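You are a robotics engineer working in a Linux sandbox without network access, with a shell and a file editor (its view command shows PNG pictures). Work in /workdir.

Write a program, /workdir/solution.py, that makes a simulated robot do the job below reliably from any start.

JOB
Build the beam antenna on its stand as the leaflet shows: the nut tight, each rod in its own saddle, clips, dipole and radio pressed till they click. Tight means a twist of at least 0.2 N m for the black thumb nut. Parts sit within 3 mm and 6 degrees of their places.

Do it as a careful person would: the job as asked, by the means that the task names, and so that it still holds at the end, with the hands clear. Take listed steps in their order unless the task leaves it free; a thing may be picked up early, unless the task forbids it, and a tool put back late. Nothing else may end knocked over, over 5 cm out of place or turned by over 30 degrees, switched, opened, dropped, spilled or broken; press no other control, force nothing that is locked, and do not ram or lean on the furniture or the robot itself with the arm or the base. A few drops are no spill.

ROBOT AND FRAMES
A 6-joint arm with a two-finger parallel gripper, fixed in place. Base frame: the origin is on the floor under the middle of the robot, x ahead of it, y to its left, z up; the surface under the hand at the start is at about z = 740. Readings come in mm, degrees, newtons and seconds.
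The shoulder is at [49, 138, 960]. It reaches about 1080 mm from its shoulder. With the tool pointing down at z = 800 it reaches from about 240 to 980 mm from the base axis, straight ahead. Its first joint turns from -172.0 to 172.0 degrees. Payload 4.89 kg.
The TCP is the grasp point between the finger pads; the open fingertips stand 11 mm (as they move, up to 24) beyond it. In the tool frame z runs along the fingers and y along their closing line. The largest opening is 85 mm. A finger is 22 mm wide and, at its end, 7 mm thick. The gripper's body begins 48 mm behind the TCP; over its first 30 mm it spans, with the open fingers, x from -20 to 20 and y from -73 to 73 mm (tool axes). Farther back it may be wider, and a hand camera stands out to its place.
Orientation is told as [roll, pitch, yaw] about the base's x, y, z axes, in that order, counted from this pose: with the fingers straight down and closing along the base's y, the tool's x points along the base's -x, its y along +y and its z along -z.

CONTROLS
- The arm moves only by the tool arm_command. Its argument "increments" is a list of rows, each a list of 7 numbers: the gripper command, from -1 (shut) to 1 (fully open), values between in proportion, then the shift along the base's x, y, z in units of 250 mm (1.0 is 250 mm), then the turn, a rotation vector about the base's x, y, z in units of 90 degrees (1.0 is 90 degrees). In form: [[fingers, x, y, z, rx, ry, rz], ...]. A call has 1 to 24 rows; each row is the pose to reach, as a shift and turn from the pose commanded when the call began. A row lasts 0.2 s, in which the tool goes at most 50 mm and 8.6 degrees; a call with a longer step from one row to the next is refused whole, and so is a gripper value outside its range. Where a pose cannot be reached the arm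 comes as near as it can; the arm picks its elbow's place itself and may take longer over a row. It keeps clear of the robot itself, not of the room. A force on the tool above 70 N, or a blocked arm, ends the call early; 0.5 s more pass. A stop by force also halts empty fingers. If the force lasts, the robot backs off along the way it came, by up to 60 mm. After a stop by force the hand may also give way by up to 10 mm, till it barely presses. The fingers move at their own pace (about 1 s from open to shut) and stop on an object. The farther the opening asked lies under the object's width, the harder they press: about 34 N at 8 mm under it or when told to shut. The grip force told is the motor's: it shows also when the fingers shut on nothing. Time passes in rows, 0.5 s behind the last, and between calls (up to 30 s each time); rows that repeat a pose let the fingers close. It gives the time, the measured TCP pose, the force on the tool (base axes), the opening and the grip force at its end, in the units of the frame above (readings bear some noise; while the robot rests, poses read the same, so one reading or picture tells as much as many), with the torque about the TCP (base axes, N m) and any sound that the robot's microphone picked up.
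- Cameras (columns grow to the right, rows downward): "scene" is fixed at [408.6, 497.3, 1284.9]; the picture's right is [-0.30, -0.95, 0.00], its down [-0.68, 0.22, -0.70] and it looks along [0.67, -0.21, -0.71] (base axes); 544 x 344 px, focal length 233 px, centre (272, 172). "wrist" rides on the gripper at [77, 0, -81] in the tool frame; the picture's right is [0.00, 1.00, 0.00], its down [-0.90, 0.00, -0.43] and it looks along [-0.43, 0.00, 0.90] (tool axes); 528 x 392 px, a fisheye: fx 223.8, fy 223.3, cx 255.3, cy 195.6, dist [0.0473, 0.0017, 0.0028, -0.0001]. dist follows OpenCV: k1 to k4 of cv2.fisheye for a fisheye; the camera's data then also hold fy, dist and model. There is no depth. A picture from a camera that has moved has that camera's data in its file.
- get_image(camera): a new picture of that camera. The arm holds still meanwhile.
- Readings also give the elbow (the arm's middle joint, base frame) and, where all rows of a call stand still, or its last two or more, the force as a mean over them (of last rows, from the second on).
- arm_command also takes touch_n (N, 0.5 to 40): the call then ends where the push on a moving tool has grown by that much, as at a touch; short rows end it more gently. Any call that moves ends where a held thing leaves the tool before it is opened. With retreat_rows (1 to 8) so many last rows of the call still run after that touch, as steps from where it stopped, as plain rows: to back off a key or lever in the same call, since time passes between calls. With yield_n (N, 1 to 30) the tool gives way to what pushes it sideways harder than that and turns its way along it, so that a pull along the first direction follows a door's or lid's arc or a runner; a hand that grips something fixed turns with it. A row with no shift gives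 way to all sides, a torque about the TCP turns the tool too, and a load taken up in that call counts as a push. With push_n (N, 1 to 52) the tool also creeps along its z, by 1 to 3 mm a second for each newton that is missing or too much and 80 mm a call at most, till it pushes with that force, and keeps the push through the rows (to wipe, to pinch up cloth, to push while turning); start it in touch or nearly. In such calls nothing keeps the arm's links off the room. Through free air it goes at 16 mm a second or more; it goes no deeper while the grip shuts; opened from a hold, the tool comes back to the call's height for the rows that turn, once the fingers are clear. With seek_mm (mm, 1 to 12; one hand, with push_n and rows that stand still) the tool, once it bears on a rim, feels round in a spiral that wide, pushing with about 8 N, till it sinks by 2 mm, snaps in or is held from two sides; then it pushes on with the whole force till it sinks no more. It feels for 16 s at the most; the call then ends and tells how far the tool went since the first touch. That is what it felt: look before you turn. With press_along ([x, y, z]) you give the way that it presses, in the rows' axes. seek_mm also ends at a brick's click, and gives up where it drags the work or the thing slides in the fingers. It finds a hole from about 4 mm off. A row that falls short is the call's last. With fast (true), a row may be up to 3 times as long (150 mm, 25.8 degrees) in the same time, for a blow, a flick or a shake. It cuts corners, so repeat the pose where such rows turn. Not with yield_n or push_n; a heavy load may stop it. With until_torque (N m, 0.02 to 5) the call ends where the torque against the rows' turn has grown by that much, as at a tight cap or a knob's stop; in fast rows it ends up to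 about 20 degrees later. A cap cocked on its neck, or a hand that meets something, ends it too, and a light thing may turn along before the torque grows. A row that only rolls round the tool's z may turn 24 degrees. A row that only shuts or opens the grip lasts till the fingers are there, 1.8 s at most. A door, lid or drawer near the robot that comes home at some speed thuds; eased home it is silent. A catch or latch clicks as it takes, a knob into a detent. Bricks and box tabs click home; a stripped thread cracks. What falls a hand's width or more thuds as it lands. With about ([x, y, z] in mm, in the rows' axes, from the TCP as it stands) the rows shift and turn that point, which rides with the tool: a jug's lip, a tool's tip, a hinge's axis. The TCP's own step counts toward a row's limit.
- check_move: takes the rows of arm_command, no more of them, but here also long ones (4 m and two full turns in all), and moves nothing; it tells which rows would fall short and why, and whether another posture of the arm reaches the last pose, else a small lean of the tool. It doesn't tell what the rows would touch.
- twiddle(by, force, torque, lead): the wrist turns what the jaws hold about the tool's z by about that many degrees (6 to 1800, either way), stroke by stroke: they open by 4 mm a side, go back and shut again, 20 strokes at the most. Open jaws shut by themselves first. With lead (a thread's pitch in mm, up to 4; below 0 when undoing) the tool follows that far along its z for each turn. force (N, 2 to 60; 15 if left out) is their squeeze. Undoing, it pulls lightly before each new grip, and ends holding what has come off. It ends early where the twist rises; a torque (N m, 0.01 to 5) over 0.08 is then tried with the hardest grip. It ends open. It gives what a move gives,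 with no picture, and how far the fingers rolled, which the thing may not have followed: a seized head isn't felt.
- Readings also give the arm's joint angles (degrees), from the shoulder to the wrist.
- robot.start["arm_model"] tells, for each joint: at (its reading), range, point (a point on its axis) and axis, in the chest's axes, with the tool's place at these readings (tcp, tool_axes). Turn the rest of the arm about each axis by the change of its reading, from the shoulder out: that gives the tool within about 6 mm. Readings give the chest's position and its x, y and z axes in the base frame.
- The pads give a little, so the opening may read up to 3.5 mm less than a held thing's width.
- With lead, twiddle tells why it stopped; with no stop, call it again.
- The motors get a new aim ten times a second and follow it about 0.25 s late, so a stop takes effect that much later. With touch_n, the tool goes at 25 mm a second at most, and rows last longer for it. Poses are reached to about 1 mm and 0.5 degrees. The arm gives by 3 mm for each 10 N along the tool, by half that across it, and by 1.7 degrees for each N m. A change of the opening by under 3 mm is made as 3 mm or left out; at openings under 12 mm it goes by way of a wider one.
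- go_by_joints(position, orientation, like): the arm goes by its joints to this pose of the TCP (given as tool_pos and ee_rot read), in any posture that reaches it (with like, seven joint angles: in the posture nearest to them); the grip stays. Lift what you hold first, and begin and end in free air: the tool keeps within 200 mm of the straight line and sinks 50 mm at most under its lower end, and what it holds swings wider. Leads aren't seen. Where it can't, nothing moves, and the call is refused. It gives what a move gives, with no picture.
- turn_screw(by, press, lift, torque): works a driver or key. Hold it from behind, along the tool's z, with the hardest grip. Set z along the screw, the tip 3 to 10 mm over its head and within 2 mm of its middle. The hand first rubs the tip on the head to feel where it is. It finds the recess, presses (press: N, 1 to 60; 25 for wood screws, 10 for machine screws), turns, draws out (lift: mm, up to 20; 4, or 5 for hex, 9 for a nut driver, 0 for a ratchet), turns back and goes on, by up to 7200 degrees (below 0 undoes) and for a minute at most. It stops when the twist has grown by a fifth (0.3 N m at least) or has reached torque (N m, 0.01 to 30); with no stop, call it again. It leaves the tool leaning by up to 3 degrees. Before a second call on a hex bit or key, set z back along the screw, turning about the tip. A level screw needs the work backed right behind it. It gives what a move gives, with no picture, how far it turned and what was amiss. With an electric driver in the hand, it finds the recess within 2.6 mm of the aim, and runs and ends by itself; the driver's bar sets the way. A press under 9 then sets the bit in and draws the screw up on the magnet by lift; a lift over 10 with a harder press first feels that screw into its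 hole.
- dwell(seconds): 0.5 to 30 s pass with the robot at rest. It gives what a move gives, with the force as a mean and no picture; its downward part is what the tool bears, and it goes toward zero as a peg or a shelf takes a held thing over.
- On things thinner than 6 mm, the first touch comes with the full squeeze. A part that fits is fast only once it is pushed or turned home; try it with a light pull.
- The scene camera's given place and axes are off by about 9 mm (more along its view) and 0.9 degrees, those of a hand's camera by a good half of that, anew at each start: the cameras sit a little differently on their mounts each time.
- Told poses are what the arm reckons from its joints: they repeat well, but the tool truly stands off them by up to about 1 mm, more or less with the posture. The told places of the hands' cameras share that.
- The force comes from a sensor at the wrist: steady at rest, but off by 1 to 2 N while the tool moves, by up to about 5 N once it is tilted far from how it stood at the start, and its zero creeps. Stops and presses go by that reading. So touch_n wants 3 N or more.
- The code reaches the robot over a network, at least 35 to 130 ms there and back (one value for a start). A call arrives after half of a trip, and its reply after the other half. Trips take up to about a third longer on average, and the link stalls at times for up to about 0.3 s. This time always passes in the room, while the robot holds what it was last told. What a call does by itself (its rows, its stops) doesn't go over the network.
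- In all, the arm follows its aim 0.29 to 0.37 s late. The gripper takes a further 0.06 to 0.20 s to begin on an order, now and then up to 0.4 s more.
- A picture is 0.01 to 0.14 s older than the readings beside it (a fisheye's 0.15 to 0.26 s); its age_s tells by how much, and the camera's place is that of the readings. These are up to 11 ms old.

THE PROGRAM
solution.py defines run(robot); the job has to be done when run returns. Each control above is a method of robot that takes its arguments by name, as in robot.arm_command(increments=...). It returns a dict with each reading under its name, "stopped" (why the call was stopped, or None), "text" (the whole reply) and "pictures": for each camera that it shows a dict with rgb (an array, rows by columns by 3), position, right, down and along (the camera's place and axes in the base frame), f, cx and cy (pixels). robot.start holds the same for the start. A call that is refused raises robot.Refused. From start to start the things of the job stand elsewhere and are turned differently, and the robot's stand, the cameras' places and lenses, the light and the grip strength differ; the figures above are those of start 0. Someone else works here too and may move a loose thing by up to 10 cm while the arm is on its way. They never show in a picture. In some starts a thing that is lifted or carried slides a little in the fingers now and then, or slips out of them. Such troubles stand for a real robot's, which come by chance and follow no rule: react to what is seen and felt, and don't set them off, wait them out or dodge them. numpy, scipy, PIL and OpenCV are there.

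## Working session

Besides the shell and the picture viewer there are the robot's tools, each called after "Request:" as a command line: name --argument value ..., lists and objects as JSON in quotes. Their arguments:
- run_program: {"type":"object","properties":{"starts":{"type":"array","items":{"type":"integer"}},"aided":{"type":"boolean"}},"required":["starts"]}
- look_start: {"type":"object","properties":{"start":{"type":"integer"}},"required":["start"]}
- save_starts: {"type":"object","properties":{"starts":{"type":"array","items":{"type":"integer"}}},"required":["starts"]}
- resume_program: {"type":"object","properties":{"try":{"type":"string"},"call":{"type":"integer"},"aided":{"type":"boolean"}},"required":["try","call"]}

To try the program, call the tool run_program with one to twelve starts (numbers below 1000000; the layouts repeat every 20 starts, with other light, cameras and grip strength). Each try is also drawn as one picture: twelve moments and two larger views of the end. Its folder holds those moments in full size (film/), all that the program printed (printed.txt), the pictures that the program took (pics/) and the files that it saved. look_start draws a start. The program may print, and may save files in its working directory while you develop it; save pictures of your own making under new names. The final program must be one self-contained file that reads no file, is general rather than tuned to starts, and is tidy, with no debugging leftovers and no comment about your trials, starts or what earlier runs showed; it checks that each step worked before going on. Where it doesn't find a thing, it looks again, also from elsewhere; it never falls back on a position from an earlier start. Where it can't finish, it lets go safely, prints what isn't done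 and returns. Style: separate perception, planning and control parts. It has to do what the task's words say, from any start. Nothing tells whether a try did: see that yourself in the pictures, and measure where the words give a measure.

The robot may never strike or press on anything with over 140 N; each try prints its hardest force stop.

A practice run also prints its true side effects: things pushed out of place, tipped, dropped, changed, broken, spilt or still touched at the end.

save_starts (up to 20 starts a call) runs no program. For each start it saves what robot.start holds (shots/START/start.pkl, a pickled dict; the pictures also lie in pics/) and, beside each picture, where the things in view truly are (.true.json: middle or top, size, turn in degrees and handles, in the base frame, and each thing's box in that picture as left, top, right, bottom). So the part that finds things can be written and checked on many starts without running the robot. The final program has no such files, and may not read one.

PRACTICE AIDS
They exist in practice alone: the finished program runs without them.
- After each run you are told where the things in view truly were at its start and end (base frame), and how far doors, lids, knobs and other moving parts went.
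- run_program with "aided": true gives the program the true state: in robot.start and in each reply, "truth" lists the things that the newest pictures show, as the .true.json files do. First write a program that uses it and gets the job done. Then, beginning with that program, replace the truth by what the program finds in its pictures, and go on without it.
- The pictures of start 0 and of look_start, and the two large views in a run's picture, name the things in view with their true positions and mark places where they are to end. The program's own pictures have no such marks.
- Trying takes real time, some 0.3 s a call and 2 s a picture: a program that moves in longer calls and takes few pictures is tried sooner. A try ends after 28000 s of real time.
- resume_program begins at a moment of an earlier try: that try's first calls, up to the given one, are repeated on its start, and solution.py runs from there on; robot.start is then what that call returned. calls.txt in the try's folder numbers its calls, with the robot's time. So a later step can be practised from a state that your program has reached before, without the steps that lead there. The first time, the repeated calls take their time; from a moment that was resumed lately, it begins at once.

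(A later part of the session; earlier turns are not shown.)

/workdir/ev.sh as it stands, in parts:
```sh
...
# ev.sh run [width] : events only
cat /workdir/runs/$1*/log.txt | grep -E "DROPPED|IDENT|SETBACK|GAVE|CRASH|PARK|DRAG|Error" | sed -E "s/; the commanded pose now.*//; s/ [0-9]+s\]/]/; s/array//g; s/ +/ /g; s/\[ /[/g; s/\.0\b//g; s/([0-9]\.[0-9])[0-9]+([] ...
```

```bash
cd /workdir && for f in $(grep -l "left the tool" runs/0[1-6]*/log.txt); do echo "## $f"; grep -B4 -m1 "left the tool" $f | grep -E "arm_com|way" | sed -E "s/; the commanded pose now.*//; s/ F \[.*\] w/ w/; s/ +/ /g" | cut -c1-170 | tail -3; done | head -120
```

```text
## runs/012_start9/log.txt
[123 v19 31s] arm_com 4 {'until_torque': 0.08} [ 769.8 439.2 839.5 -127.9 0.64] w 27.6 t 263.0
[124 v19 31s] arm_com 7 [770.7 439.3 840. -52.1 0.58] w 26.0 t 266.1
[125 v19 31s] arm_com 4 {'until_torque': 0.08} [ 770.4 440.1 839.9 -127.7 0.45] w 26.0 t 268.2 stopped in row 4: the held thing left the tool; the commanded pose is now t
## runs/015_start21/log.txt
[64 v18 25s] arm_com 1 [596.7 595.9 769.6 102.6 0.36] w 16.0 t 125.1
[65 v18 25s] arm_com 4 {'touch_n': 12} [596.6 595.7 784.6 102.6 0.36] w 16.0 t 126.6
[66 v18 26s] arm_com 20 [579.1 550.7 801.1 82.6 0.42] w 6.1 t 128.1 stopped in row 4: the held thing left the tool; the commanded pose is now the measured one
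## runs/015_start29/log.txt
[178 v29 47s] arm_com 17 [741.5 590.7 862.1 -0.03 15.2 ] w 11.7 t 400.5
[180 v30 47s] arm_com 4 [742.7 590.8 854.4 -0.03 15.2 ] w 11.7 t 402.4
[181 v30 47s] arm_com 10 {'touch_n': 4} [741.3 589.7 836.2 -0.03 14.7 ] w 2.1 t 405.3 stopped in row 10: the held thing left the tool; the commanded pose is now the measu
## runs/015_start31/log.txt
[351 v64 50s] arm_com 1 [864. 79.1 800.7 0.3 0.2] w 20.0 t 703.5
[352 v64 50s] arm_com 5 {'touch_n': 12} [864.2 79.2 817.4 0.3 0.22] w 20.0 t 705.2
[353 v64 50s] arm_com 18 [676.4 423.9 908.2 29.1 0.32] w 9.1 t 708.9 heard: thud stopped in row 15: the held thing left the tool; the commanded pose is now the measured o
## runs/017_start103/log.txt
[76 v19 28s] arm_com 2 [674.9 296.6 857.7 89.4 0.32] w 27.5 t 165.6
[77 v19 28s] arm_com 2 [674.7 296.7 883. 89.4 0.22] w 27.5 t 166.8
[78 v19 28s] arm_com 1 [674.7 296.7 883. 89.4 0.32] w 9.5 t 168.2
## runs/017_start105/log.txt
[76 v19 24s] arm_com 2 [669.4 388.4 857.8 90. 0.22] w 27.5 t 156.0
[77 v19 24s] arm_com 2 [669.5 388.5 882.9 89.9 0.22] w 27.5 t 157.2
[78 v19 24s] arm_com 1 [669.5 388.5 882.9 89.9 0.22] w 9.5 t 158.5
## runs/017_start106/log.txt
[78 v20 29s] arm_com 2 [720.8 390.6 848.8 89.8 0.22] w 27.5 t 161.6
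[79 v20 29s] arm_com 2 [720.4 390.6 873.7 89.8 0.28] w 27.5 t 162.7
[80 v20 29s] arm_com 1 [720.4 390.6 873.7 89.8 0.28] w 9.5 t 163.9
## runs/017_start107/log.txt
[88 v21 30s] arm_com 2 [702.9 344.8 858.4 89.7 0.4] w 27.6 t 187.9
[89 v21 30s] arm_com 2 [702.7 344.7 883.1 89.7 0.41] w 27.6 t 189.0
[90 v21 30s] arm_com 1 [702.7 344.7 883.1 89.7 0.41] w 9.6 t 190.4
## runs/017_start111/log.txt
[111 v27 40s] arm_com 2 [670.5 340.4 849.3 89.8 0.3] w 27.6 t 229.1
[112 v27 40s] arm_com 2 [670.6 340.3 874.3 89.8 0.3] w 27.6 t 230.2
[113 v27 40s] arm_com 1 [670.6 340.3 874.3 89.8 0.3] w 9.7 t 231.5
## runs/018_start100/log.txt
[178 v29 30s] arm_com 2 [633.2 332.9 872.3 15.8 0.22] w 20.1 t 393.9
[179 v29 30s] arm_com 2 [633.2 332.9 897.8 15.8 0.22] w 20.1 t 394.9
[180 v29 30s] arm_com 1 [633.2 332.9 897.7 15.8 0.22] w 1.7 t 396.2
## runs/018_start103/log.txt
[76 v19 23s] arm_com 2 [620.6 289.9 857.6 89.8 0.2] w 27.5 t 160.8
[77 v19 23s] arm_com 2 [620.5 289.7 882. 89.8 0.2] w 27.5 t 162.0
[78 v19 23s] arm_com 1 [620.5 289.7 882.1 89.8 0.2] w 9.5 t 163.4
## runs/018_start105/log.txt
[77 v20 25s] arm_com 2 [669.8 389.3 857.4 90. 0.22] w 27.5 t 160.9
[78 v20 25s] arm_com 2 [670. 389.4 882.9 90. 0.22] w 27.5 t 162.1
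[79 v20 25s] arm_com 1 [670. 389.4 882.9 90. 0.22] w 9.5 t 163.4
## runs/018_start106/log.txt
[61 v17 21s] arm_com 1 [641.1 549.5 768.8 104.8 0.1] w 16.0 t 124.3
[62 v17 21s] arm_com 4 {'touch_n': 12} [640.7 549.2 785.2 104.8 0.1] w 16.0 t 125.8
[63 v17 21s] arm_com 17 [605.6 552.5 788.6 51.6 0.14] w 5.3 t 128.3 stopped in row 9: the held thing left the tool; the commanded pose is now the measured one
## runs/018_start107/log.txt
[88 v21 23s] arm_com 2 [670.5 339.9 858.3 90. 0.1] w 27.6 t 179.7
[89 v21 23s] arm_com 2 [670.2 339.8 883.2 90. 0.1] w 27.6 t 180.8
[90 v21 23s] arm_com 1 [670.2 339.8 883.3 90. 0.1] w 9.6 t 182.2
## runs/018_start111/log.txt
[102 v25 30s] arm_com 2 [669.8 340.2 849.4 90.1 0.1] w 27.6 t 206.3
[103 v25 30s] arm_com 2 [669.8 339.9 874. 90.1 0.1] w 27.6 t 207.4
[104 v25 30s] arm_com 1 [669.8 339.9 874. 90.1 0.1] w 9.7 t 208.7
## runs/019_start101/log.txt
[54 v17 27s] arm_com 20 [484.1 448.6 800.6 -26.1 0.14] w 16.0 t 122.8
[55 v17 27s] arm_com 4 [479.4 443.6 789.1 -33. 0.1] w 16.0 t 124.5
[57 v18 27s] arm_com 4 [479.5 443.9 780.3 -33. 0.1] w 6.4 t 126.2 stopped in row 4: the held thing left the tool; the commanded pose is now the measured one
## runs/019_start102/log.txt
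[66 v17 25s] arm_com 2 [843.1 460.1 857.9 88.4 0.32] w 27.6 t 147.7
[67 v17 25s] arm_com 2 [842.9 460. 882.8 88.4 0.32] w 27.6 t 148.9
[68 v17 25s] arm_com 1 [842.8 460. 882.9 88.4 0.32] w 9.7 t 150.3
## runs/019_start104/log.txt
[89 v21 28s] arm_com 2 [669.3 390.5 857.8 89.8 0.14] w 27.5 t 175.5
[90 v21 28s] arm_com 2 [669.5 390.5 882.6 89.8 0.14] w 27.5 t 176.5
[91 v21 28s] arm_com 1 [669.5 390.5 882.6 89.8 0.14] w 9.5 t 177.7
## runs/019_start108/log.txt
[212 v36 34s] arm_com 2 [643. 590.1 851.1 -0.2 0.45] w 20.7 t 465.2
[213 v36 34s] arm_com 2 [642.9 590.1 875.9 -0.2 0.45] w 20.7 t 466.3
[214 v36 34s] arm_com 1 [642.9 590.1 875.9 -0.2 0.45] w 1.2 t 467.5
## runs/019_start109/log.txt
[83 v20 30s] arm_com 2 [878.8 413.8 817.5 97.65 14.9 ] w 27.5 t 178.9
[84 v20 30s] arm_com 2 [879.8 414.2 842.6 97.65 14.9 ] w 27.5 t 180.0
[85 v20 30s] arm_com 1 [878.8 414.1 842.5 97.65 14.9 ] w 9.6 t 181.3
## runs/019_start110/log.txt
[102 v23 29s] arm_com 2 [864.7 321.1 859.9 90.27 15. ] w 27.6 t 203.3
[103 v23 29s] arm_com 2 [864.7 321.4 884.7 90.27 15. ] w 27.6 t 204.4
[104 v23 29s] arm_com 1 [864.7 321.4 884.7 90.27 15. ] w 9.7 t 205.7
## runs/023_start122/log.txt
[167 v27 18s] arm_com 1 [827. 211. 766.4 -71.7 0.1] w 11.5 t 358.1
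[168 v27 18s] arm_com 4 {'touch_n': 12} [827.1 210.9 782.8 -71.7 0.1] w 11.5 t 359.6
[169 v27 18s] arm_com 17 [800.3 250.4 872.2 -61.2 0.32] w 1.7 t 361.2 stopped in row 5: the held thing left the tool; the commanded pose is now the measured one
## runs/023_start131/log.txt
[24 v11 13s] arm_com 14 {'touch_n': 5.0} [695.2 220.3 768.4 0.1 0.22] w 44.0 t 50.7
[25 v11 13s] arm_com 1 [695.2 220.3 768.4 0.1 0.4] w 26.0 t 52.8
[26 v11 13s] arm_com 4 {'touch_n': 12} [695. 220.2 784.7 0.1 0.3] w 18.5 t 54.5 stopped in row 4: the held thing left the tool; the commanded pose is now the measured one
## runs/024_start132/log.txt
[27 v12 16s] arm_com 1 [687.9 222.8 768.9 -0. 0.2] w 27.5 t 61.2
[28 v12 16s] arm_com 4 {'touch_n': 12} [688.2 222.7 784.5 -0. 0.2] w 27.5 t 62.8
[29 v12 16s] arm_com 8 [736.6 181.3 812.8 -0. 0.22] w 18.1 t 64.2 stopped in row 4: the held thing left the tool; the commanded pose is now the measured one
## runs/024_start134/log.txt
[224 v51 36s] arm_com 1 [583.4 275.2 766.9 80.1 0.36] w 11.5 t 508.0
[225 v51 36s] arm_com 5 {'touch_n': 12} [583.3 275.2 782.9 80.1 0.42] w 11.5 t 509.7
[226 v51 36s] arm_com 18 [604.9 303. 872.6 69.2 0.14] w 1.6 t 511.2 stopped in row 5: the held thing left the tool; the commanded pose is now the measured one
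## runs/037_start1048/log.txt
[309 v13 14s] arm_com 10 {'touch_n': 5.0} [574. 502.6 771. 0.14 40.2 ] w 35.6 t 656.9 stopped in row 10: the force on the tool changed by as much as was asked
[310 v13 14s] arm_com 1 [573.9 502.7 771. 0.14 40.2 ] w 0.0 t 658.7
[311 v13 14s] arm_com 9 {'touch_n': 10} [567.4 502.4 770.9 0.14 40.2 ] w 0.0 t 659.6 stopped in row 2: the held thing left the tool; the commanded pose is now the measure
## runs/046_start315/log.txt
[298 v54 23s] arm_com 1 [837.2 -69.2 767.5 -84.9 0.1] w 34.1 t 583.5
[299 v54 23s] arm_com 5 {'touch_n': 12} [837.1 -68.9 784.3 -84.9 0.1] w 34.1 t 585.2
[300 v54 23s] arm_com 20 [780.4 103.5 882.2 -55.7 0.1] w 23.5 t 587.5 heard: thud stopped in row 9: the held thing left the tool; the commanded pose is now the measured o
## runs/051_start152/log.txt
[238 v44 31s] arm_com 2 [693.1 189.6 859.2 -0.2 0.14] w 19.6 t 515.2
[239 v44 31s] arm_com 2 [693.4 189.4 884.2 -0.2 0.14] w 19.6 t 516.4
[240 v44 31s] arm_com 1 [693.4 189.4 884.1 -0.2 0.14] w 1.7 t 517.8
## runs/051_start155/log.txt
[243 v46 38s] arm_com 2 [645.7 188.9 850. 0.1 0.14] w 20.8 t 526.5
[244 v46 38s] arm_com 2 [645.7 188.9 875.4 0.1 0.14] w 20.8 t 527.7
[245 v46 38s] arm_com 1 [645.7 188.9 875.4 0.1 0.14] w 1.2 t 529.0
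## runs/051_start156/log.txt
[212 v36 31s] arm_com 2 [743.3 293.8 871.4 0.2 0.3] w 19.6 t 451.9
[213 v36 31s] arm_com 2 [743.4 293.8 896.1 0.2 0.3] w 19.6 t 453.0
[214 v36 31s] arm_com 1 [743.4 293.8 896.1 0.2 0.3] w 1.5 t 454.2
```

```bash
cd /workdir && cat src/10_geometry.py src/62_survey.py src/42_calibrate.py; sed -n 110,260p src/30_camera.py
```

```text
# ----------------------------------------------------------------------------
# Geometry: rigid poses are 4x4 matrices; lengths in mm, angles in degrees.
# ----------------------------------------------------------------------------

UP = np.array([0.0, 0.0, 1.0])


def turn(x=0.0, y=0.0, z=0.0):
    """The pose that turns by the rotation vector (x, y, z)."""
    pose = np.eye(4)
    pose[:3, :3] = cv2.Rodrigues(np.radians([x, y, z]))[0]
    return pose


def shift(x=0.0, y=0.0, z=0.0):
    pose = np.eye(4)
    pose[:3, 3] = x, y, z
    return pose


def twist(step):
    """The pose of a 6-vector: a shift, then a rotation vector."""
    return shift(*step[:3]) @ turn(*step[3:])


def untwist(pose):
    return np.r_[pose[:3, 3], Rotation.from_matrix(pose[:3, :3]).as_rotvec(degrees=True)]


def inverse(pose):
    result = np.eye(4)
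    result[:3, :3] = pose[:3, :3].T
    result[:3, 3] = -pose[:3, :3].T @ pose[:3, 3]
    return result


def apply(pose, points):
    return np.asarray(points, float) @ pose[:3, :3].T + pose[:3, 3]


def upright(x, y, z, yaw=0.0):
    return shift(x, y, z) @ turn(z=yaw)


def raised(pose, height):
    return shift(z=height) @ pose


def yaw_of(pose):
    return math.degrees(math.atan2(pose[1, 0], pose[0, 0]))


def wrap(angle, period=360.0):
    return (angle + period / 2) % period - period / 2


def unit(vectors):
    vectors = np.asarray(vectors, float)
    return vectors / np.maximum(np.linalg.norm(vectors, axis=-1, keepdims=True), 1e-9)


def distance(a, b):
    return float(np.linalg.norm(a[:3, 3] - b[:3, 3]))


def angle_between(a, b):
    return math.degrees(math.acos(np.clip(np.dot(unit(a), unit(b)), -1.0, 1.0)))


def lean_of(pose):
    """How far a part is from standing upright."""
    return angle_between(pose[:3, 2], UP)


class Solid:
    """A prism along its own z with a rounded rectangle for its section.

    `look` names the colour by which its outline is found in pictures;
    without one it only hides things and stands in the way.
    """

    def __init__(self, pose, half, radius=0.0, look=None):
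        self.pose, self.half = pose, np.asarray(half, float)
        self.radius, self.look = radius, look

    def moved(self, pose):
        return Solid(pose @ self.pose, self.half, self.radius, self.look)

    def gap(self, points):
        """Signed distance of points from the surface."""
        local = np.abs((points - self.pose[:3, 3]) @ self.pose[:3, :3]) - self.half
        flat = local[..., :2] + self.radius
        side = (np.linalg.norm(np.maximum(flat, 0), axis=-1)
                + np.minimum(flat.max(-1), 0) - self.radius)
        cap = local[..., 2]
        return (np.hypot(np.maximum(side, 0), np.maximum(cap, 0))
                + np.minimum(np.maximum(side, cap), 0))

    def blocks(self, eye, points, grow=0.0):
        """Which of the sight lines from eye to points pass through it."""
        start = (eye - self.pose[:3, 3]) @ self.pose[:3, :3]
        way = (points - eye) @ self.pose[:3, :3]
        way = np.where(np.abs(way) < 1e-9, 1e-9, way)
        half = self.half + grow
        if half.min() <= 0:
            return np.zeros(len(points), bool)
        one, other = (-half - start) / way, (half - start) / way
        enter = np.maximum(np.minimum(one, other).max(1), 0.0)
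        leave = np.minimum(np.maximum(one, other).min(1), 1.0)
        if self.radius > 0:
            reach = np.linalg.norm(self.half[:2] - self.radius) + self.radius + grow
            a = (way[:, :2] ** 2).sum(1)
            b = way[:, :2] @ start[:2]
            root = b * b - a * (start[:2] @ start[:2] - reach ** 2)
            span = np.sqrt(np.maximum(root, 0))
            enter, leave = np.maximum(enter, (-b - span) / a), np.minimum(leave, (-b + span) / a)
        return enter < leave

    def section(self, step):
        """Points round the section, with their outward normals."""
        core = self.half[:2] - self.radius
        points, normals = [], []
        for quarter, signs in enumerate(((1, 1), (-1, 1), (-1, -1), (1, -1))):
            normal = np.array([(1, 0), (0, 1), (-1, 0), (0, -1)][quarter], float)
            along = np.array([-normal[1], normal[0]])
            length = abs(along @ core)
            for share in spaced(2 * length, step):
                points.append(normal * self.half[:2] + along * length * (2 * share - 1))
                normals.append(normal)
            for share in spaced(self.radius * math.pi / 2, step):
                angle = (quarter + share) * math.pi / 2
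                normals.append(np.array([math.cos(angle), math.sin(angle)]))
                points.append(core * signs + self.radius * normals[-1])
        return np.reshape(points, (-1, 2)), np.reshape(normals, (-1, 2))

    def skin(self, step):
        """Points spread over the surface."""
        ring = self.section(step)[0]
        corner = self.half[:2] - 0.3 * self.radius
        ring = np.vstack([ring, corner * [(1, 1), (-1, 1), (-1, -1), (1, -1)]])
        levels = np.linspace(-self.half[2], self.half[2], 2 + int(2 * self.half[2] / step))
        points = [np.c_[ring, np.full(len(ring), z)] for z in levels]
        for scale in spaced(self.half[:2].min(), step):
            points += [np.c_[ring * scale, np.full(len(ring), z)] for z in levels[[0, -1]]]
        return apply(self.pose, np.vstack(points))

    def contour(self, eye, step):
        """Its outline as seen from eye: points, tangents and outward directions."""
        eye = (eye - self.pose[:3, 3]) @ self.pose[:3, :3]
        ring, normals = self.section(step)
        facing = ((eye[:2] - ring) * normals).sum(1) > 0
        points, tangents, outs = [], [], []
        for cap in (1, -1):
            on = facing != (cap * eye[2] > self.half[2])
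            zero = np.zeros(on.sum())
            points.append(np.c_[ring[on], zero + cap * self.half[2]])
            tangents.append(np.c_[-normals[on, 1], normals[on, 0], zero])
            outs.append(np.c_[normals[on], zero + cap])
        levels = self.half[2] * (2 * spaced(2 * self.half[2], step) - 1)
        for signs in np.array(((1, 1), (-1, 1), (-1, -1), (1, -1))):
            centre = (self.half[:2] - self.radius) * signs
            sight = eye[:2] - centre
            spread = math.acos(min(self.radius / max(np.linalg.norm(sight), 1e-9), 1.0))
            for angle in math.atan2(sight[1], sight[0]) + np.array([-spread, spread]):
                normal = np.array([math.cos(angle), math.sin(angle)])
                if spread > 0 and (normal * signs > 0).all():
                    foot = np.tile(centre + self.radius * normal, (len(levels), 1))
                    points.append(np.c_[foot, levels])
                    tangents.append(np.tile(UP, (len(levels), 1)))
                    outs.append(np.tile(np.r_[normal, 0.0], (len(levels), 1)))
        axes = self.pose[:3, :3].T
        return apply(self.pose, np.vstack(points)), np.vstack(tangents) @ axes, np.vstack(outs) @ axes


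def spaced(length, step):
    """Shares of a length that stand about a step apart."""
    count = int(round(length / step))
    return (np.arange(count) + 0.5) / max(count, 1)


def block(x, y, z, radius=0.0, look=None):
    """A box from its ranges along x, y and z."""
    low, high = np.sort([x, y, z], axis=1).T
    return Solid(shift(*(low + high) / 2), (high - low) / 2, radius, look)


def post(x, y, z, radius, look=None):
    """An upright cylinder at (x, y) over the range z."""
    return block((x - radius, x + radius), (y - radius, y + radius), z, radius, look)


def bar(y, z, radius, look=None):
    """A cylinder that lies along y, over the range y, at height z."""
    return post(0, 0, y, radius, look).moved(shift(z=z) @ turn(x=-90))


def placed(solids, pose):
    return [solid.moved(pose) for solid in solids]


@lru_cache(maxsize=None)
def surface_points(solids):
    return np.vstack([np.empty((0, 3)), *(solid.skin(3.0) for solid in solids)])


def points_of(things):
    """Points all over some things, each given as (solids, pose)."""
    return np.vstack([apply(pose, surface_points(tuple(solids))) for solids, pose in things])


def lowest(solids, pose):
    return min(solid.pose[2, 3] - np.abs(solid.pose[2, :3]) @ solid.half for solid in placed(solids, pose))


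# ----------------------------------------------------------------------------
# Control: carrying the camera about.
# ----------------------------------------------------------------------------

OVERVIEW_Z = BENCH_Z + 310
SWEEP = ((570, 0), (570, 400), (780, 330), (780, 0), (440, 220), (640, -220), (600, 580), (860, 170))
CALIBRATION = ((-90, 210, 80), (-90, 120, 0), (0, 120, 0), (90, 120, 0), (90, 210, 80), (0, 230, -110))


class Surveyor:
    """Takes the pictures from which the scene is known."""

    def __init__(self, arm, scene, hand):
        self.arm, self.scene, self.hand = arm, scene, hand
        self.rounds = 0

    def look_from(self, x, y, z):
        """Looks down, with the fingers open, from as near to a place as the arm reaches."""
        arm = self.arm
        target = arm.reach.within(hand_at(x, y, z), 0.99)
        height = max(z, arm.aim[2, 3])
        arm.travel(*(raised(pose, height - pose[2, 3]) for pose in (arm.aim, target)), target, pace=45)
        arm.open_wide()
        return arm.look()

    def _viewpoints(self, parts):
        """Places to look from: round the places where parts were lost, then over the whole bench."""
        close = [part.lost_at + offset for part in parts if part.lost_at is not None
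                 for offset in ((0, -90), (0, 90), (110, 0))]
        offset = 45 * np.array([math.sin(2 * self.rounds), math.sin(3 * self.rounds)])
        self.rounds += 1
        return [*close, *(SWEEP + offset)]

    def survey(self):
        """Looks over the bench till the stand and all loose parts are found, or all of it is seen."""
        scene, overviews, searched = self.scene, [], 0
        for spot in self._viewpoints(scene.mislaid()):
            overviews.append(self.look_from(*spot, OVERVIEW_Z))
            if scene.stand is None and len(overviews) >= 4:
                self._calibrate(overviews)
            if scene.stand is not None and len(overviews) >= 2:
                scene.search(overviews[searched:], overviews)
                searched = len(overviews)
                if not scene.mislaid():
                    break
        if scene.stand is None:
            raise Setback("the stand isn't to be seen")
        scene.bench = scene.bench or Bench(scene.stand[:2, 3])
        scene.bench.add(overviews, scene.things())
        if scene.mislaid():
            scene.mirages.clear()

    def hunt(self, part):
        """Seeks a part that may lie in any way: from above by its colour, then from close by its shape."""
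        scene, stains, tried = self.scene, [], [np.full(3, np.inf)]
        seat = scene.goal(part)[:3, 3]
        if part.lost_at is None:
            part.lost_at = scene.stand[:2, 3]
        elif np.linalg.norm(seat[:2] - part.lost_at) < 40 and self._look_close(part, seat):
            return
        for spot in self._viewpoints([part]):
            stains.append(Stain(self.look_from(*spot, OVERVIEW_Z), part.kind, scene.things()))
            suspects = scene.suspects(stains, part) if len(stains) >= 3 else ()
            fresh = (point for point in suspects if np.linalg.norm(tried - point, axis=1).min() > 40)
            for point in itertools.islice(fresh, 1):
                tried.append(point)
                if self._look_close(part, point):
                    return

    def _look_close(self, part, point):
        """Whether a lost part is found near a point; if it shows off to one side, it is looked at there."""
        for _ in range(2):
            views = list(self.hand.views_round(point, part.kind))
            if len(views) < 2 or self.scene.landed(views, part):
                break
            pose = self.scene.identify(views, part.kind, point)
            if pose is None:
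                break
            aim, point = point, middle_of(part.kind, pose)
            if np.linalg.norm(point - aim) < 30 + size_of(part.kind) / 3:
                part.pose = pose
                break
        return part.pose is not None

    def _calibrate(self, overviews):
        """Looks at the stand from several sides and heights, to learn its place and the camera's."""
        sightings = [(view, find_stand(view, view.tool[:2, 3], 380)) for view in overviews]
        sightings = [(view, pose) for view, pose in sightings if pose is not None]
        if not sightings:
            return
        views = [view for view, _ in sightings]
        stand = fit_mount(views, [pose for _, pose in sightings]).pose
        for yaw, height, aside in CALIBRATION:
            self.arm.travel(hand_at(*stand[:2, 3], BENCH_Z + height, yaw) @ shift(-35, aside), pace=45)
            view = self.arm.look()
            pose = find_stand(view, stand[:2, 3], 80)
            if pose is not None:
                poses = [stand] * len(views) + [pose]
                views.append(view)
                stand = fit_mount(views, poses).pose
        if len(views) >= 5:
            self.scene.stand = toward_pin(views, stand)

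    def antenna_views(self):
        """Pictures from above both halves of the boom."""
        places = apply(self.scene.goal(self.scene.boom), [(-95, 0, 0), (95, 0, 0)])
        return [self.look_from(x - 50, y, BENCH_Z + 200) for x, y, _ in places]


# ----------------------------------------------------------------------------
# Perception: the stand, which also serves to find how the camera is mounted.
# ----------------------------------------------------------------------------

ANY_HEIGHT = np.array([20.0, 20.0, 10.0, 0.0, 0.0, 20.0])


def find_stand(view, middle, radius):
    """The stand's pose as one view shows it, whatever the mount's error; else None."""
    fits = [fit for fit in find(view, STAND, middle, radius, count=3, freedom=ANY_HEIGHT) if fit.good(0.75)]
    return fits[0].pose if fits else None


def fit_mount(views, poses):
    """Fits the mount's error and the stand together; poses are the stand's as each view shows it."""
    mount = views[0].mount
    stand = upright(*np.mean([pose[:2, 3] for pose in poses], axis=0), BENCH_Z, yaw_of(poses[0]))
    poses = [pose @ turn(z=180 * round((yaw_of(stand) - yaw_of(pose)) / 180)) for pose in poses]
    prior = 1 / np.array([50, 50, 1e-3, 1e-3, 1e-3, 50, 10, 10, 15, 1.5, 1.5, 1.5, 0.3]) ** 2
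    for reach in (2.0, 2.5, 1.5, 1.5):
        outlines = [Outline(view, STAND.solids, pose, reach) for view, pose in zip(views, poses)]
        found, sure = np.hstack([outline.edges(reach) for outline in outlines])
        weights, bias = edge_weights(found, sure, reach / 2), 0.0
        for _ in range(4):
            misses = found - bias - np.hstack([outline.across(stand) for outline in outlines])
            slopes = np.vstack([np.c_[o.slopes(stand), o.mount_slopes(stand), np.ones(o.count)]
                                for o in outlines])
            step = np.linalg.solve((slopes.T * weights) @ slopes + np.diag(prior),
                                   (slopes.T * weights) @ misses - prior * np.r_[np.zeros(6), mount.error, bias])
            stand, mount.error, bias = stand @ twist(step[:6]), mount.error + step[6:12], bias + step[12]
        poses = [stand] * len(views)
    return Fit(stand, float(np.mean(sure * (np.abs(misses) < 0.9))), len(found))


def pin_glint(views, stand):
    """How much the place of the locating pin stands out from the stand's dark head."""
    points = apply(stand, post(PIN_X, 0, (HEAD_Z + 2, HEAD_Z + 7), 2).skin(1))
    glint = 0.0
    for view in views:
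        if view.shows(points, placed(STAND.solids[-1:], stand)).all():
            levels = view.sample(view.project(points)[None])[0].mean(1)
            glint += levels.std() / (levels.mean() + 10)
    return glint


def toward_pin(views, stand):
    """The stand's pose with its x towards the locating pin."""
    return max(stand, stand @ turn(z=180), key=lambda pose: pin_glint(views, pose))


    "red": (1.0, -0.8, -0.2),
    "yellow": (0.4, 0.6, -1.0),
    "green": (-0.8, 1.0, -0.2),
    "blue": (-0.7, -0.3, 1.0),
    "purple": (0.3, -1.0, 0.7),
    "teal": (-1.0, 0.5, 0.5),
    "brass": (0.6, 0.4, -1.0),
    "plain": (0.3, 0.5, 0.2),
}
EDGE_STEP = 0.5


class Outline:
    """A shape's visible outline in one view, and the edges found across it."""

    def __init__(self, view, solids, pose, reach, others=()):
        self.view = view
        self.points, tangents, outs, self.looks = self._visible(solids, pose, others)
        self.count = len(self.points)
        if not self.count:
            return
        world = apply(pose, self.points)
        self.pixels = view.project(world)
        along = unit(view.project(world + 0.2 * tangents @ pose[:3, :3].T) - self.pixels)
        normals = np.c_[-along[:, 1], along[:, 0]]
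        outward = view.project(world + 0.2 * outs @ pose[:3, :3].T) - self.pixels
        self.normals = normals * np.where((normals * outward).sum(1) < 0, -1, 1)[:, None]
        self._scan(along, reach)

    def _visible(self, solids, pose, others):
        eye = apply(inverse(pose), self.view.eye)
        step = max(1.2, np.linalg.norm(eye) / 110)
        pieces = [(solid.look, *solid.contour(eye, step)) for solid in solids if solid.look]
        looks = np.concatenate([[piece[0]] * len(piece[1]) for piece in pieces])
        points, tangents, outs = (np.vstack([piece[k] for piece in pieces]) for k in (1, 2, 3))
        sight = unit(points - eye)
        aside = unit(np.cross(sight, tangents))
        aside *= np.sign((aside * outs).sum(1))[:, None]
        behind = points + 0.6 * step * aside + 150 * sight
        seen = self.view.shows(apply(pose, points), others)
        seen &= np.linalg.norm(np.cross(sight, tangents), axis=1) > 0.3
        for solid in solids:
            seen &= ~solid.blocks(eye, points - 0.8 * sight, -0.2)
            alike = looks == solid.look
            seen[alike] &= ~solid.blocks(eye, behind[alike])
        for solid in others:
            if solid.look != "dark" and solid.look in looks:
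                alike = looks == solid.look
                seen[alike] &= ~solid.blocks(self.view.eye, apply(pose, behind[alike]), 1.0)
        return points[seen], tangents[seen], outs[seen], looks[seen]

    def _scan(self, along, reach):
        """Measures how steeply each point's colour falls along its normal."""
        self.offsets = np.arange(-reach - 3, reach + 3 + EDGE_STEP / 2, EDGE_STEP)
        line = self.pixels[:, None] + self.offsets[None, :, None] * self.normals[:, None]
        colours = sum(self.view.sample(line + side * along[:, None]) for side in (-0.8, 0, 0.8)) / 3
        signal = np.einsum("nkc,nc->nk", colours, np.array([EDGE_MIX[look] for look in self.looks]))
        fall = -ndimage.gaussian_filter1d(signal, 0.7 / EDGE_STEP, axis=1, order=1, mode="nearest")
        plain = self.looks == "plain"
        fall[plain] = np.abs(fall[plain])
        level = ndimage.uniform_filter1d(colours.mean(2), 7, axis=1, mode="nearest")
        self.fall = fall / EDGE_STEP
        contrast = np.clip(np.minimum(level, 310 - level), 0, None)      # highlights come out flat
        self.strength = np.clip(self.fall / (0.09 * contrast + 3.0), 0, None)

    def support(self, moves):
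        """How well edges bear out the outline when its points move so far along their normals."""
        index = np.rint((moves - self.offsets[0]) / EDGE_STEP).astype(int)
        found = np.tanh(self.strength)[np.arange(self.count), np.clip(index, 0, len(self.offsets) - 1)]
        return (found * (index >= 0) * (index < len(self.offsets))).sum(-1)

    def edges(self, reach):
        """For each point, the offset of the best edge within reach and how sure it is."""
        left, middle, right = self.fall[:, :-2], self.fall[:, 1:-1], self.fall[:, 2:]
        offsets, strength = self.offsets[1:-1], self.strength[:, 1:-1]
        peak = (middle >= left) & (middle > right) & (np.abs(offsets) <= reach)
        best = np.argmax(peak * strength * np.exp(-(offsets / reach) ** 2), axis=1)
        pick = np.arange(self.count), best
        bend = np.minimum(left[pick] - 2 * middle[pick] + right[pick], -1e-6)
        found = offsets[best] + EDGE_STEP * np.clip(0.5 * (left[pick] - right[pick]) / bend, -1, 1)
        return found, peak[pick] * np.clip((strength[pick] - 0.3) / 0.7, 0, 1)

    def across(self, pose, error=None):
        """How far another pose or mount error moves the points along their normals."""
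        return ((self.view.project(apply(pose, self.points), error) - self.pixels) * self.normals).sum(1)

    def slopes(self, pose):
        moves = [self.across(pose @ twist(0.05 * axis)) for axis in np.eye(6)]
        return (moves - self.across(pose)).T / 0.05

    def mount_slopes(self, pose):
        moves = [self.across(pose, self.view.mount.error + 0.05 * axis) for axis in np.eye(6)]
        return (moves - self.across(pose)).T / 0.05


@dataclass
class Fit:
    pose: np.ndarray
    share: float
    count: int

    def good(self, share=0.5, count=15):
        return self.share >= share and self.count >= count


def edge_weights(found, sure, tolerance):
    return sure / (1 + (found / tolerance) ** 2) ** 2


def search_pose(views, solids, pose, spans, others=()):
    """Tries a grid of poses; spans gives the half range of each of the six freedoms."""
    outlines = [o for o in (Outline(view, solids, pose, 14, others) for view in views) if o.count]
    if not outlines:
        return pose
    slopes = [outline.slopes(pose) for outline in outlines]
    pixels_per_unit = np.maximum(np.percentile(np.abs(np.vstack(slopes)), 90, axis=0), 1e-3)
    axes = [np.linspace(-span, span, 1 + 2 * min(math.ceil(span * rate), 8))
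            for span, rate in zip(spans, pixels_per_unit)]
    steps = np.stack(np.meshgrid(*axes, indexing="ij"), -1).reshape(-1, 6)
    scores = sum(outline.support(steps @ slope.T) for outline, slope in zip(outlines, slopes))
    return pose @ twist(steps[np.argmax(scores)])


def refine_pose(views, solids, pose, freedom, others=(), anchor=None):
    """Fits a shape to the edges; freedom is the spread allowed about the anchor's six axes."""
    anchor = pose if anchor is None else anchor
    stiffness = 1 / np.maximum(freedom, 1e-3) ** 2
    share, count = 0.0, 0
    for reach in (3.0, 2.5, 2.0, 1.5, 1.5):
        outlines = [o for o in (Outline(view, solids, pose, reach, others) for view in views) if o.count]
        if not outlines:
            return Fit(pose, 0.0, 0)
        found, sure = np.hstack([outline.edges(reach) for outline in outlines])
        slopes = np.vstack([outline.slopes(pose) for outline in outlines])
        slopes = np.c_[slopes, np.ones(len(slopes))]
        prior, off = np.r_[stiffness, 1 / 0.3 ** 2], np.r_[untwist(inverse(anchor) @ pose), 0.0]
        step = np.zeros(7)
        for _ in range(4):
            weights = edge_weights(found - slopes @ step, sure, reach / 2) / 0.7 ** 2
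            step = np.linalg.solve((slopes.T * weights) @ slopes + np.diag(prior),
                                   (slopes.T * weights) @ found - prior * off)
        pose = pose @ twist(step[:6])
        share, count = float(np.mean(sure * (np.abs(found - slopes @ step) < 0.9))), len(found)
    return Fit(pose, share, count)
```

```bash
cd /workdir && cat src/40_finder.py src/43_tumbled.py; python3 - <<'E'
import ast,re,collections
src=open('/workdir/solution.py').read(); t=ast.parse(src)
names=collections.Counter(re.findall(r'[A-Za-z_][A-Za-z_0-9]*',src))
defs=[n.name for n in ast.walk(t) if isinstance(n,(ast.FunctionDef,ast.ClassDef))]
defs+=[x.id for n in ast.walk(t) if isinstance(n,ast.Assign) for tt in n.targets for x in ast.walk(tt) if isinstance(x,ast.Name)]
defs+=[a.asname or a.name for n in ast.walk(t) if isinstance(n,(ast.Import,ast.ImportFrom)) for a in n.names]
print('used once:',sorted({d for d in defs if names[d]<2}))
print(re.findall(r'open\(|truth|pickle|import os|time\.|imwrite',src))
E
```

```text
# ----------------------------------------------------------------------------
# Perception: finding parts on the bench and in the hand.
# ----------------------------------------------------------------------------

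# Hue (degrees), its tolerance, and the least saturation.
COLOURS = {
    "red": (0, 11, 0.35),
    "orange": (20, 9, 0.52),
    "yellow": (44, 8, 0.45),
    "brass": (44, 10, 0.22),
    "green": (130, 24, 0.16),
    "teal": (176, 16, 0.30),
    "blue": (223, 18, 0.28),
    "purple": (277, 24, 0.20),
}
LYING = np.array([20.0, 20.0, 0.3, 0.0, 0.0, 20.0])


def colour_score(colours, look):
    """From 0 to 1: how well white-balanced colours (rows, columns, 3) match a look."""
    hue, saturation, value = cv2.split(cv2.cvtColor(np.clip(colours, 0, None).astype(np.float32),
                                                    cv2.COLOR_RGB2HSV))
    middle, tolerance, low = COLOURS[look]
    return (np.clip(2.0 - 1.5 * np.abs(wrap(hue - middle)) / tolerance, 0, 1)
            * np.clip((saturation - low) / 0.12 + 0.5, 0, 1) * (value > 22))


class Plan:
    """A view laid flat on level planes round a point; columns run along x, rows along y."""

    def __init__(self, view, middle, radius, cell):
        self.view, self.cell = view, cell
        steps = np.arange(-radius, radius + cell / 2, cell)
        self.xy = np.stack(np.meshgrid(middle[0] + steps, middle[1] + steps), -1)

    def layer(self, z):
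        """The colours on the plane at height z, and where they are to be trusted."""
        points = np.dstack([self.xy, np.full(self.xy.shape[:2], z)])
        pixels = self.view.project(points).astype(np.float32)
        seen = cv2.remap(self.view.clear, pixels[..., 0], pixels[..., 1], cv2.INTER_NEAREST) > 0
        seen &= unit(self.view.eye - points)[..., 2] > 0.5
        return self.view.sample(pixels, cv2.INTER_LINEAR), seen

    def score(self, z, look):
        """From 0 to 1 where the plane at height z shows a look; NaN where it isn't seen."""
        colours, seen = self.layer(z)
        if look != "dark":
            return np.where(seen, colour_score(colours, look), np.nan)
        level = colours.max(2)
        coarse = cv2.resize(level, None, fx=self.cell / 8, fy=self.cell / 8, interpolation=cv2.INTER_AREA)
        ground = ndimage.gaussian_filter(ndimage.percentile_filter(coarse, 65, size=17), 2)
        ground = cv2.resize(ground, level.shape[::-1], interpolation=cv2.INTER_LINEAR)
        grey = np.ptp(colours, axis=2) < 0.3 * level + 6
        return np.where(seen, np.clip((0.85 - level / (ground + 1)) / 0.3, 0, 1) * grey, np.nan)

    def bare(self):
        """1 where the bench shows plain and grey, 0 where it doesn't; NaN where it isn't seen."""
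        colours, seen = self.layer(BENCH_Z)
        level = colours.mean(2) + 10
        smooth = ndimage.gaussian_gradient_magnitude(np.log(level), 1.0) < 0.035
        grey = ndimage.uniform_filter(np.ptp(colours, axis=2) / level, 3) < 0.2
        return np.where(seen, smooth & grey, np.nan)


def footprint(solids, look, cell):
    """Points inside the coloured parts of a shape seen from above, and in a band round them."""
    points = np.vstack([solid.skin(cell) for solid in solids if solid.look == look])
    points = points[points[:, 2] < points[:, 2].min() + 45]
    size = int(np.linalg.norm(points[:, :2], axis=1).max() / cell + 12 / cell)
    mask = np.zeros((2 * size + 1, 2 * size + 1), bool)
    index = np.rint(points[:, :2] / cell).astype(int) + size
    mask[index[:, 1], index[:, 0]] = True
    mask = ndimage.binary_closing(mask)
    away = ndimage.distance_transform_edt(~mask) * cell
    band = (away > 2.5) & (away < 8)
    return mask.astype(np.float32), band.astype(np.float32), np.percentile(points[:, 2], (15, 85))


def spot(plan, kind, height, count):
    """Rough poses where a kind's footprint best matches its colour, the best first."""
    inside, band, levels = footprint(kind.solids, kind.look, plan.cell)
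    score = np.mean([plan.score(BENCH_Z + height + z, kind.look) for z in levels], axis=0)
    score = np.nan_to_num(score - 0.4).astype(np.float32)
    template = inside / inside.sum() - band / band.sum()
    size = len(template) // 2
    turns = math.ceil(math.radians(kind.period) * size / 2.5)
    best, best_yaw = np.full(score.shape, -1.0, np.float32), np.zeros(score.shape)
    for yaw in np.linspace(0, kind.period, max(turns, 1), endpoint=False):
        turned = cv2.warpAffine(template, cv2.getRotationMatrix2D((size, size), -yaw, 1), template.shape)
        match = cv2.filter2D(score, -1, turned, borderType=cv2.BORDER_CONSTANT)
        best_yaw[match > best] = yaw
        best = np.maximum(best, match)
    peaks = np.argwhere((best == ndimage.maximum_filter(best, int(18 / plan.cell))) & (best > 0.22))
    peaks = sorted(map(tuple, peaks), key=lambda peak: -best[peak])[:count]
    return [upright(*plan.xy[peak], BENCH_Z + height, best_yaw[peak]) for peak in peaks]


def freedom_of(kind, freedom):
    """Takes the meaningless turn away from a round part's freedoms."""
    return np.asarray(freedom, float) * [1, 1, 1, 1, 1, kind.period > 0]


def colour_share(view, kind, pose, others=()):
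    """How much of a shape's outline has its colour inside; the edge itself blends with the ground."""
    if kind.look not in COLOURS:
        return 1.0
    outline = Outline(view, kind.solids, pose, 1, others)
    if not outline.count or not (outline.looks == kind.look).any():
        return 0.0
    inner = np.array([outline.pixels - depth * outline.normals for depth in (1.5, 3.5, 6.0)])
    scores = colour_score(view.sample(inner[:, outline.looks == kind.look]), kind.look)
    return float(np.mean(scores.max(0) > 0.3))


def seen_share(view, kind, pose, others=()):
    points = np.vstack([solid.skin(6) for solid in kind.solids if solid.look])
    return float(np.mean(view.shows(apply(pose, points), others, 0.0)))


def fit_level(views, solids, pose, spans, freedom, others, pivot):
    """Searches and refines a pose with its spans and freedom told along the base's axes, about a pivot."""
    level = shift(*pivot)
    tumble = inverse(level) @ pose
    solids = placed(solids, tumble)
    start = search_pose(views, solids, level, spans, others) if np.any(spans) else level
    fit = refine_pose(views, solids, start, freedom, others)
    return replace(fit, pose=fit.pose @ tumble)


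def either_way(kind, pose):
    """A pose and, as the boom's two halves look much alike, for the boom also the other way round."""
    return [pose, pose @ turn(z=180)] if kind is BOOM else [pose]


def fit_lying(views, kind, pose, others=(), freedom=LYING):
    """Fits a part that lies within a few millimetres of a pose."""
    size = np.linalg.norm(surface_points(tuple(kind.solids)), axis=1).max()
    mask = freedom_of(kind, np.ones(6)) if lean_of(pose) < 10 else 1.0
    spans = np.array([5, 5, 0, 0, 0, math.degrees(3.5 / size)])
    fits = [fit_level(views, kind.solids, start, mask * spans, mask * freedom, others, pose[:3, 3])
            for start in either_way(kind, pose)]
    return max(fits, key=lambda fit: fit.share)


def find(view, kind, middle, radius, others=(), count=4, freedom=LYING):
    """All things of a kind that the view shows round a point, the surest first."""
    cell = max(1.0, (view.eye[2] - BENCH_Z) / 200) * (2 if kind in (BOOM, STAND) else 1)
    plan = Plan(view, middle, radius, cell)
    fits = []
    for height in kind.heights:
        for rough in spot(plan, kind, height, count):
            fit = fit_lying([view], kind, rough, others, freedom)
            if (fit.good(0.55) and seen_share(view, kind, fit.pose, others) > 0.45
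                    and colour_share(view, kind, fit.pose, others) > 0.5):
                fits.append(fit)
    return sorted(fits, key=lambda fit: -fit.share)



# ----------------------------------------------------------------------------
# Perception: finding a lost part, wherever and however it has come to lie.
# ----------------------------------------------------------------------------

LEVEL = np.array([5.0, 5.0, 5.0, 0.2, 0.2, 15.0])
ASKEW = np.array([5.0, 5.0, 5.0, 15.0, 15.0, 15.0])
WOOD_HUE = 38.0              # wood is redder than this, brass mostly yellower


def confusable(look, other):
    if look in COLOURS and other in COLOURS:
        return abs(wrap(COLOURS[look][0] - COLOURS[other][0])) < 26
    return look == other


class Stain:
    """Where a view shows a kind's colour that no known thing accounts for."""

    def __init__(self, view, kind, things):
        self.view = view
        colours = view.rgb / view.white
        size = int(45 * view.focal[0] / (view.eye[2] - BENCH_Z)) | 1
        if kind.look == "dark":
            level = colours.max(2)
            mask = (level < 0.6 * ndimage.grey_closing(level, size)) & (np.ptp(colours, axis=2) < 0.3 * level + 6)
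        else:
            mask = colour_score(colours, kind.look) > 0.5
            mask &= ~ndimage.grey_opening(mask, size)
        if kind.look == "brass":
            hue = cv2.cvtColor(colours.astype(np.float32), cv2.COLOR_RGB2HSV)[..., 0]
            mask &= (hue > WOOD_HUE) | ~self._covered(things, lambda look: look == "wood")
        alike = self._covered(things, lambda look: confusable(kind.look, look))
        self.depths = np.where(view.clear & ~alike, self._depths(things), 0.0)
        self.away = ndimage.distance_transform_edt(~(mask & (self.depths > 0))) / view.focal[0]

    def _pixels(self, points):
        pixels = np.clip(np.rint(self.view.project(points)).astype(int), 0, np.array(self.view.clear.shape[::-1]) - 1)
        return pixels[..., 1], pixels[..., 0]

    def _depths(self, things):
        """For each pixel, how far off the nearest of some things is."""
        points = points_of(things)
        depths = np.full(self.view.clear.shape, np.inf)
        np.minimum.at(depths, self._pixels(points), np.linalg.norm(points - self.view.eye, axis=1))
        return ndimage.minimum_filter(depths, 5)

    def _covered(self, things, wanted):
        """The pixels that show solids with certain looks."""
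        return np.isfinite(self._depths([([solid for solid in solids if wanted(solid.look)], pose)
                                         for solids, pose in things]))

    def misses(self, points):
        """How far points lie beside the stain, up to 10 mm; NaN where they can't be seen."""
        pixels, far = self._pixels(points), np.linalg.norm(points - self.view.eye, axis=-1)
        return np.where(self.depths[pixels] > far - 6, np.minimum(self.away[pixels] * far, 10), np.nan)


def stained(stains, places):
    """The points over some places that at least two views show within their stains, and hardly one beside it."""
    heights = BENCH_Z + np.arange(4, 115, 6)
    points = np.c_[np.repeat(places, len(heights), axis=0), np.tile(heights, len(places))]
    misses = np.array([stain.misses(points) for stain in stains])
    hits = (misses < 2.5).sum(0)
    return points[(hits >= 2) & (hits > 2 * (misses > 4).sum(0))]


def clusters(points, reach):
    """The places at which points crowd, the thickest crowd first."""
    while len(points) >= 4:
        tree = cKDTree(points)
        crowd = tree.query_ball_point(points, 14.0, return_length=True)
        if crowd.max() < 4:
            return
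        middle = points[tree.query_ball_point(points[np.argmax(crowd)], reach)].mean(0)
        yield middle
        points = points[np.linalg.norm(points - points[np.argmax(crowd)], axis=1) > reach]


@lru_cache(maxsize=None)
def core_of(kind):
    """The middle of a kind's coloured solids, and points on them as seen from there."""
    points = surface_points(tuple(s for s in kind.solids if s.look == kind.look and s.half.min() > 0.1))
    middle = (points.min(0) + points.max(0)) / 2
    return shift(*middle), (points - middle)[np.linspace(0, len(points) - 1, 70).astype(int)]


def middle_of(kind, pose):
    return (pose @ core_of(kind)[0])[:3, 3]


def size_of(kind):
    return np.abs(core_of(kind)[1]).max()


@lru_cache(maxsize=None)
def turnings(kind):
    """The quarter turns about a part's core that each make it look different."""
    found = {}
    for vector in Rotation.create_group("O").as_rotvec(degrees=True):
        solids = placed(kind.solids, turn(*vector) @ inverse(core_of(kind)[0]))
        shape = frozenset(tuple(np.rint(np.r_[s.pose[:3, 3], np.abs(s.pose[:3, :3]) @ s.half] + 0.01)) for s in solids)
        found.setdefault(shape, turn(*vector))
    return list(found.values())


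def stain_cost(stains, points, rotations, places):
    """For many poses of some points, how badly they miss the stains or sink into the bench."""
    world = np.einsum("nij,kj->nki", rotations, points) + places[:, None]
    misses = [np.nan_to_num(stain.misses(world), nan=1.5).mean(1) for stain in stains]
    return np.mean(misses, axis=0) + 0.3 * np.maximum(BENCH_Z - world[..., 2].min(1), 0)


def fill_stains(stains, kind, seeds, level):
    """The pose of a part's core that best lies within the stains, by a random search that narrows."""
    random, points = np.random.default_rng(0), core_of(kind)[1]
    free = np.array([0, 0, 1] if level else [1, 1, 1])
    rotations = Rotation.from_rotvec(random.uniform(-math.pi, math.pi, (2400, 3)) * free).as_matrix()
    rotations = rotations @ random.choice([rest[:3, :3] for rest in kind.rests], len(rotations))
    places = random.choice(seeds, len(rotations)) - np.einsum("nij,nj->ni", rotations,
                                                              random.choice(points, len(rotations)))
    for size, kept in zip(np.geomspace(8, 0.4, 14), np.geomspace(100, 10, 14).astype(int)):
        best = np.repeat(np.argsort(stain_cost(stains, points, rotations, places))[:kept], 600 // kept)
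        steps = random.normal(0, size, (len(best), 6))
        steps[::600 // kept] = 0
        rotations = Rotation.from_rotvec(steps[:, 3:] * free / size_of(kind)).as_matrix() @ rotations[best]
        places = places[best] + steps[:, :3] / 2
    pose = shift(*places[0])
    pose[:3, :3] = rotations[0]
    return pose


def squared(kind, pose):
    """Takes the meaningless spin out of a round part's pose, so that one of its cross axes lies level."""
    x, y, z = pose[2, :3]
    if kind in RODS.values():
        return pose @ turn(y=math.degrees(math.atan2(x, z)))
    return pose if kind.period else pose @ turn(z=math.degrees(math.atan2(y, x)))


def hole_evidence(views, clip, screens):
    """From -1 to 1: whether a clip's two holes show where its pose has them; 0 if they face no view."""
    grid = apply(clip, [[(x, y, 0.5) for x in (-9, 9, -3, 0, 3)] for y in (-2, 0, 2)])
    views = [view for view in views if angle_between(clip[:3, 3] - view.eye, clip[:3, 2]) < 74]
    levels = [view.sample(view.project(grid)).mean(2) + 1 for view in views
              if view.shows(grid.reshape(-1, 3), screens).all()]
    dips = [np.max(1 - level[:, :2].max(1) / level[:, 2:].min(1)) for level in levels]
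    return float(np.clip((max(dips) - 0.17) / 0.1, -1, 1)) if dips else 0.0


def fit_tumbled(views, kind, point, things, screens):
    """Fits a part that lies in any way near a point; the fit's share is less if nothing would bear it."""
    stains = [Stain(view, kind, things) for view in views]
    middle, core = core_of(kind)
    skin = surface_points(tuple(kind.solids))
    steps = np.arange(-35 - size_of(kind), 36 + size_of(kind), 3.0)
    seeds = stained(stains, point[:2] + np.stack(np.meshgrid(steps, steps), -1).reshape(-1, 2))
    bearers, guesses, fits = cKDTree(points_of(things)), [], [Fit(None, 0.0, 0)]
    spans = np.array([3, 3, 0, 0, 0, math.degrees(2.5 / size_of(kind))])
    for level in (True, False) if len(seeds) else ():
        cores = fill_stains(stains, kind, seeds, level) @ np.array(turnings(kind))
        costs = stain_cost(stains, core, cores[:, :3, :3], cores[:, :3, 3])
        for pose in cores[costs < min(costs.min() + 1.2, 3.0)] @ inverse(middle):
            guesses.append((pose, LEVEL if level else ASKEW, 0.04 if level else 0.08))
            height = apply(pose, skin)[:, 2].min() - BENCH_Z
            if level and height < 12:
                guesses.append((raised(pose, 0.2 - height), LYING, 0.0))
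    for pose, freedom, doubt in guesses:
        fit = fit_level(views, kind.solids, pose, spans, freedom, screens, middle_of(kind, pose))
        points = apply(fit.pose, skin)
        gap = min(points[:, 2].min() - BENCH_Z, max(bearers.query(points)[0].min() - 1.0, 0))
        doubt += 0.04 * np.clip(abs(gap) - 1.2, 0, 6)
        if kind is CLIP:
            doubt -= 0.1 * hole_evidence(views, fit.pose, screens)
        fits.append(Fit(squared(kind, fit.pose), fit.share - doubt, fit.count))
    return max(fits, key=lambda fit: (fit.share - 0.6) * fit.count ** 0.5)

used once: []
[]
```

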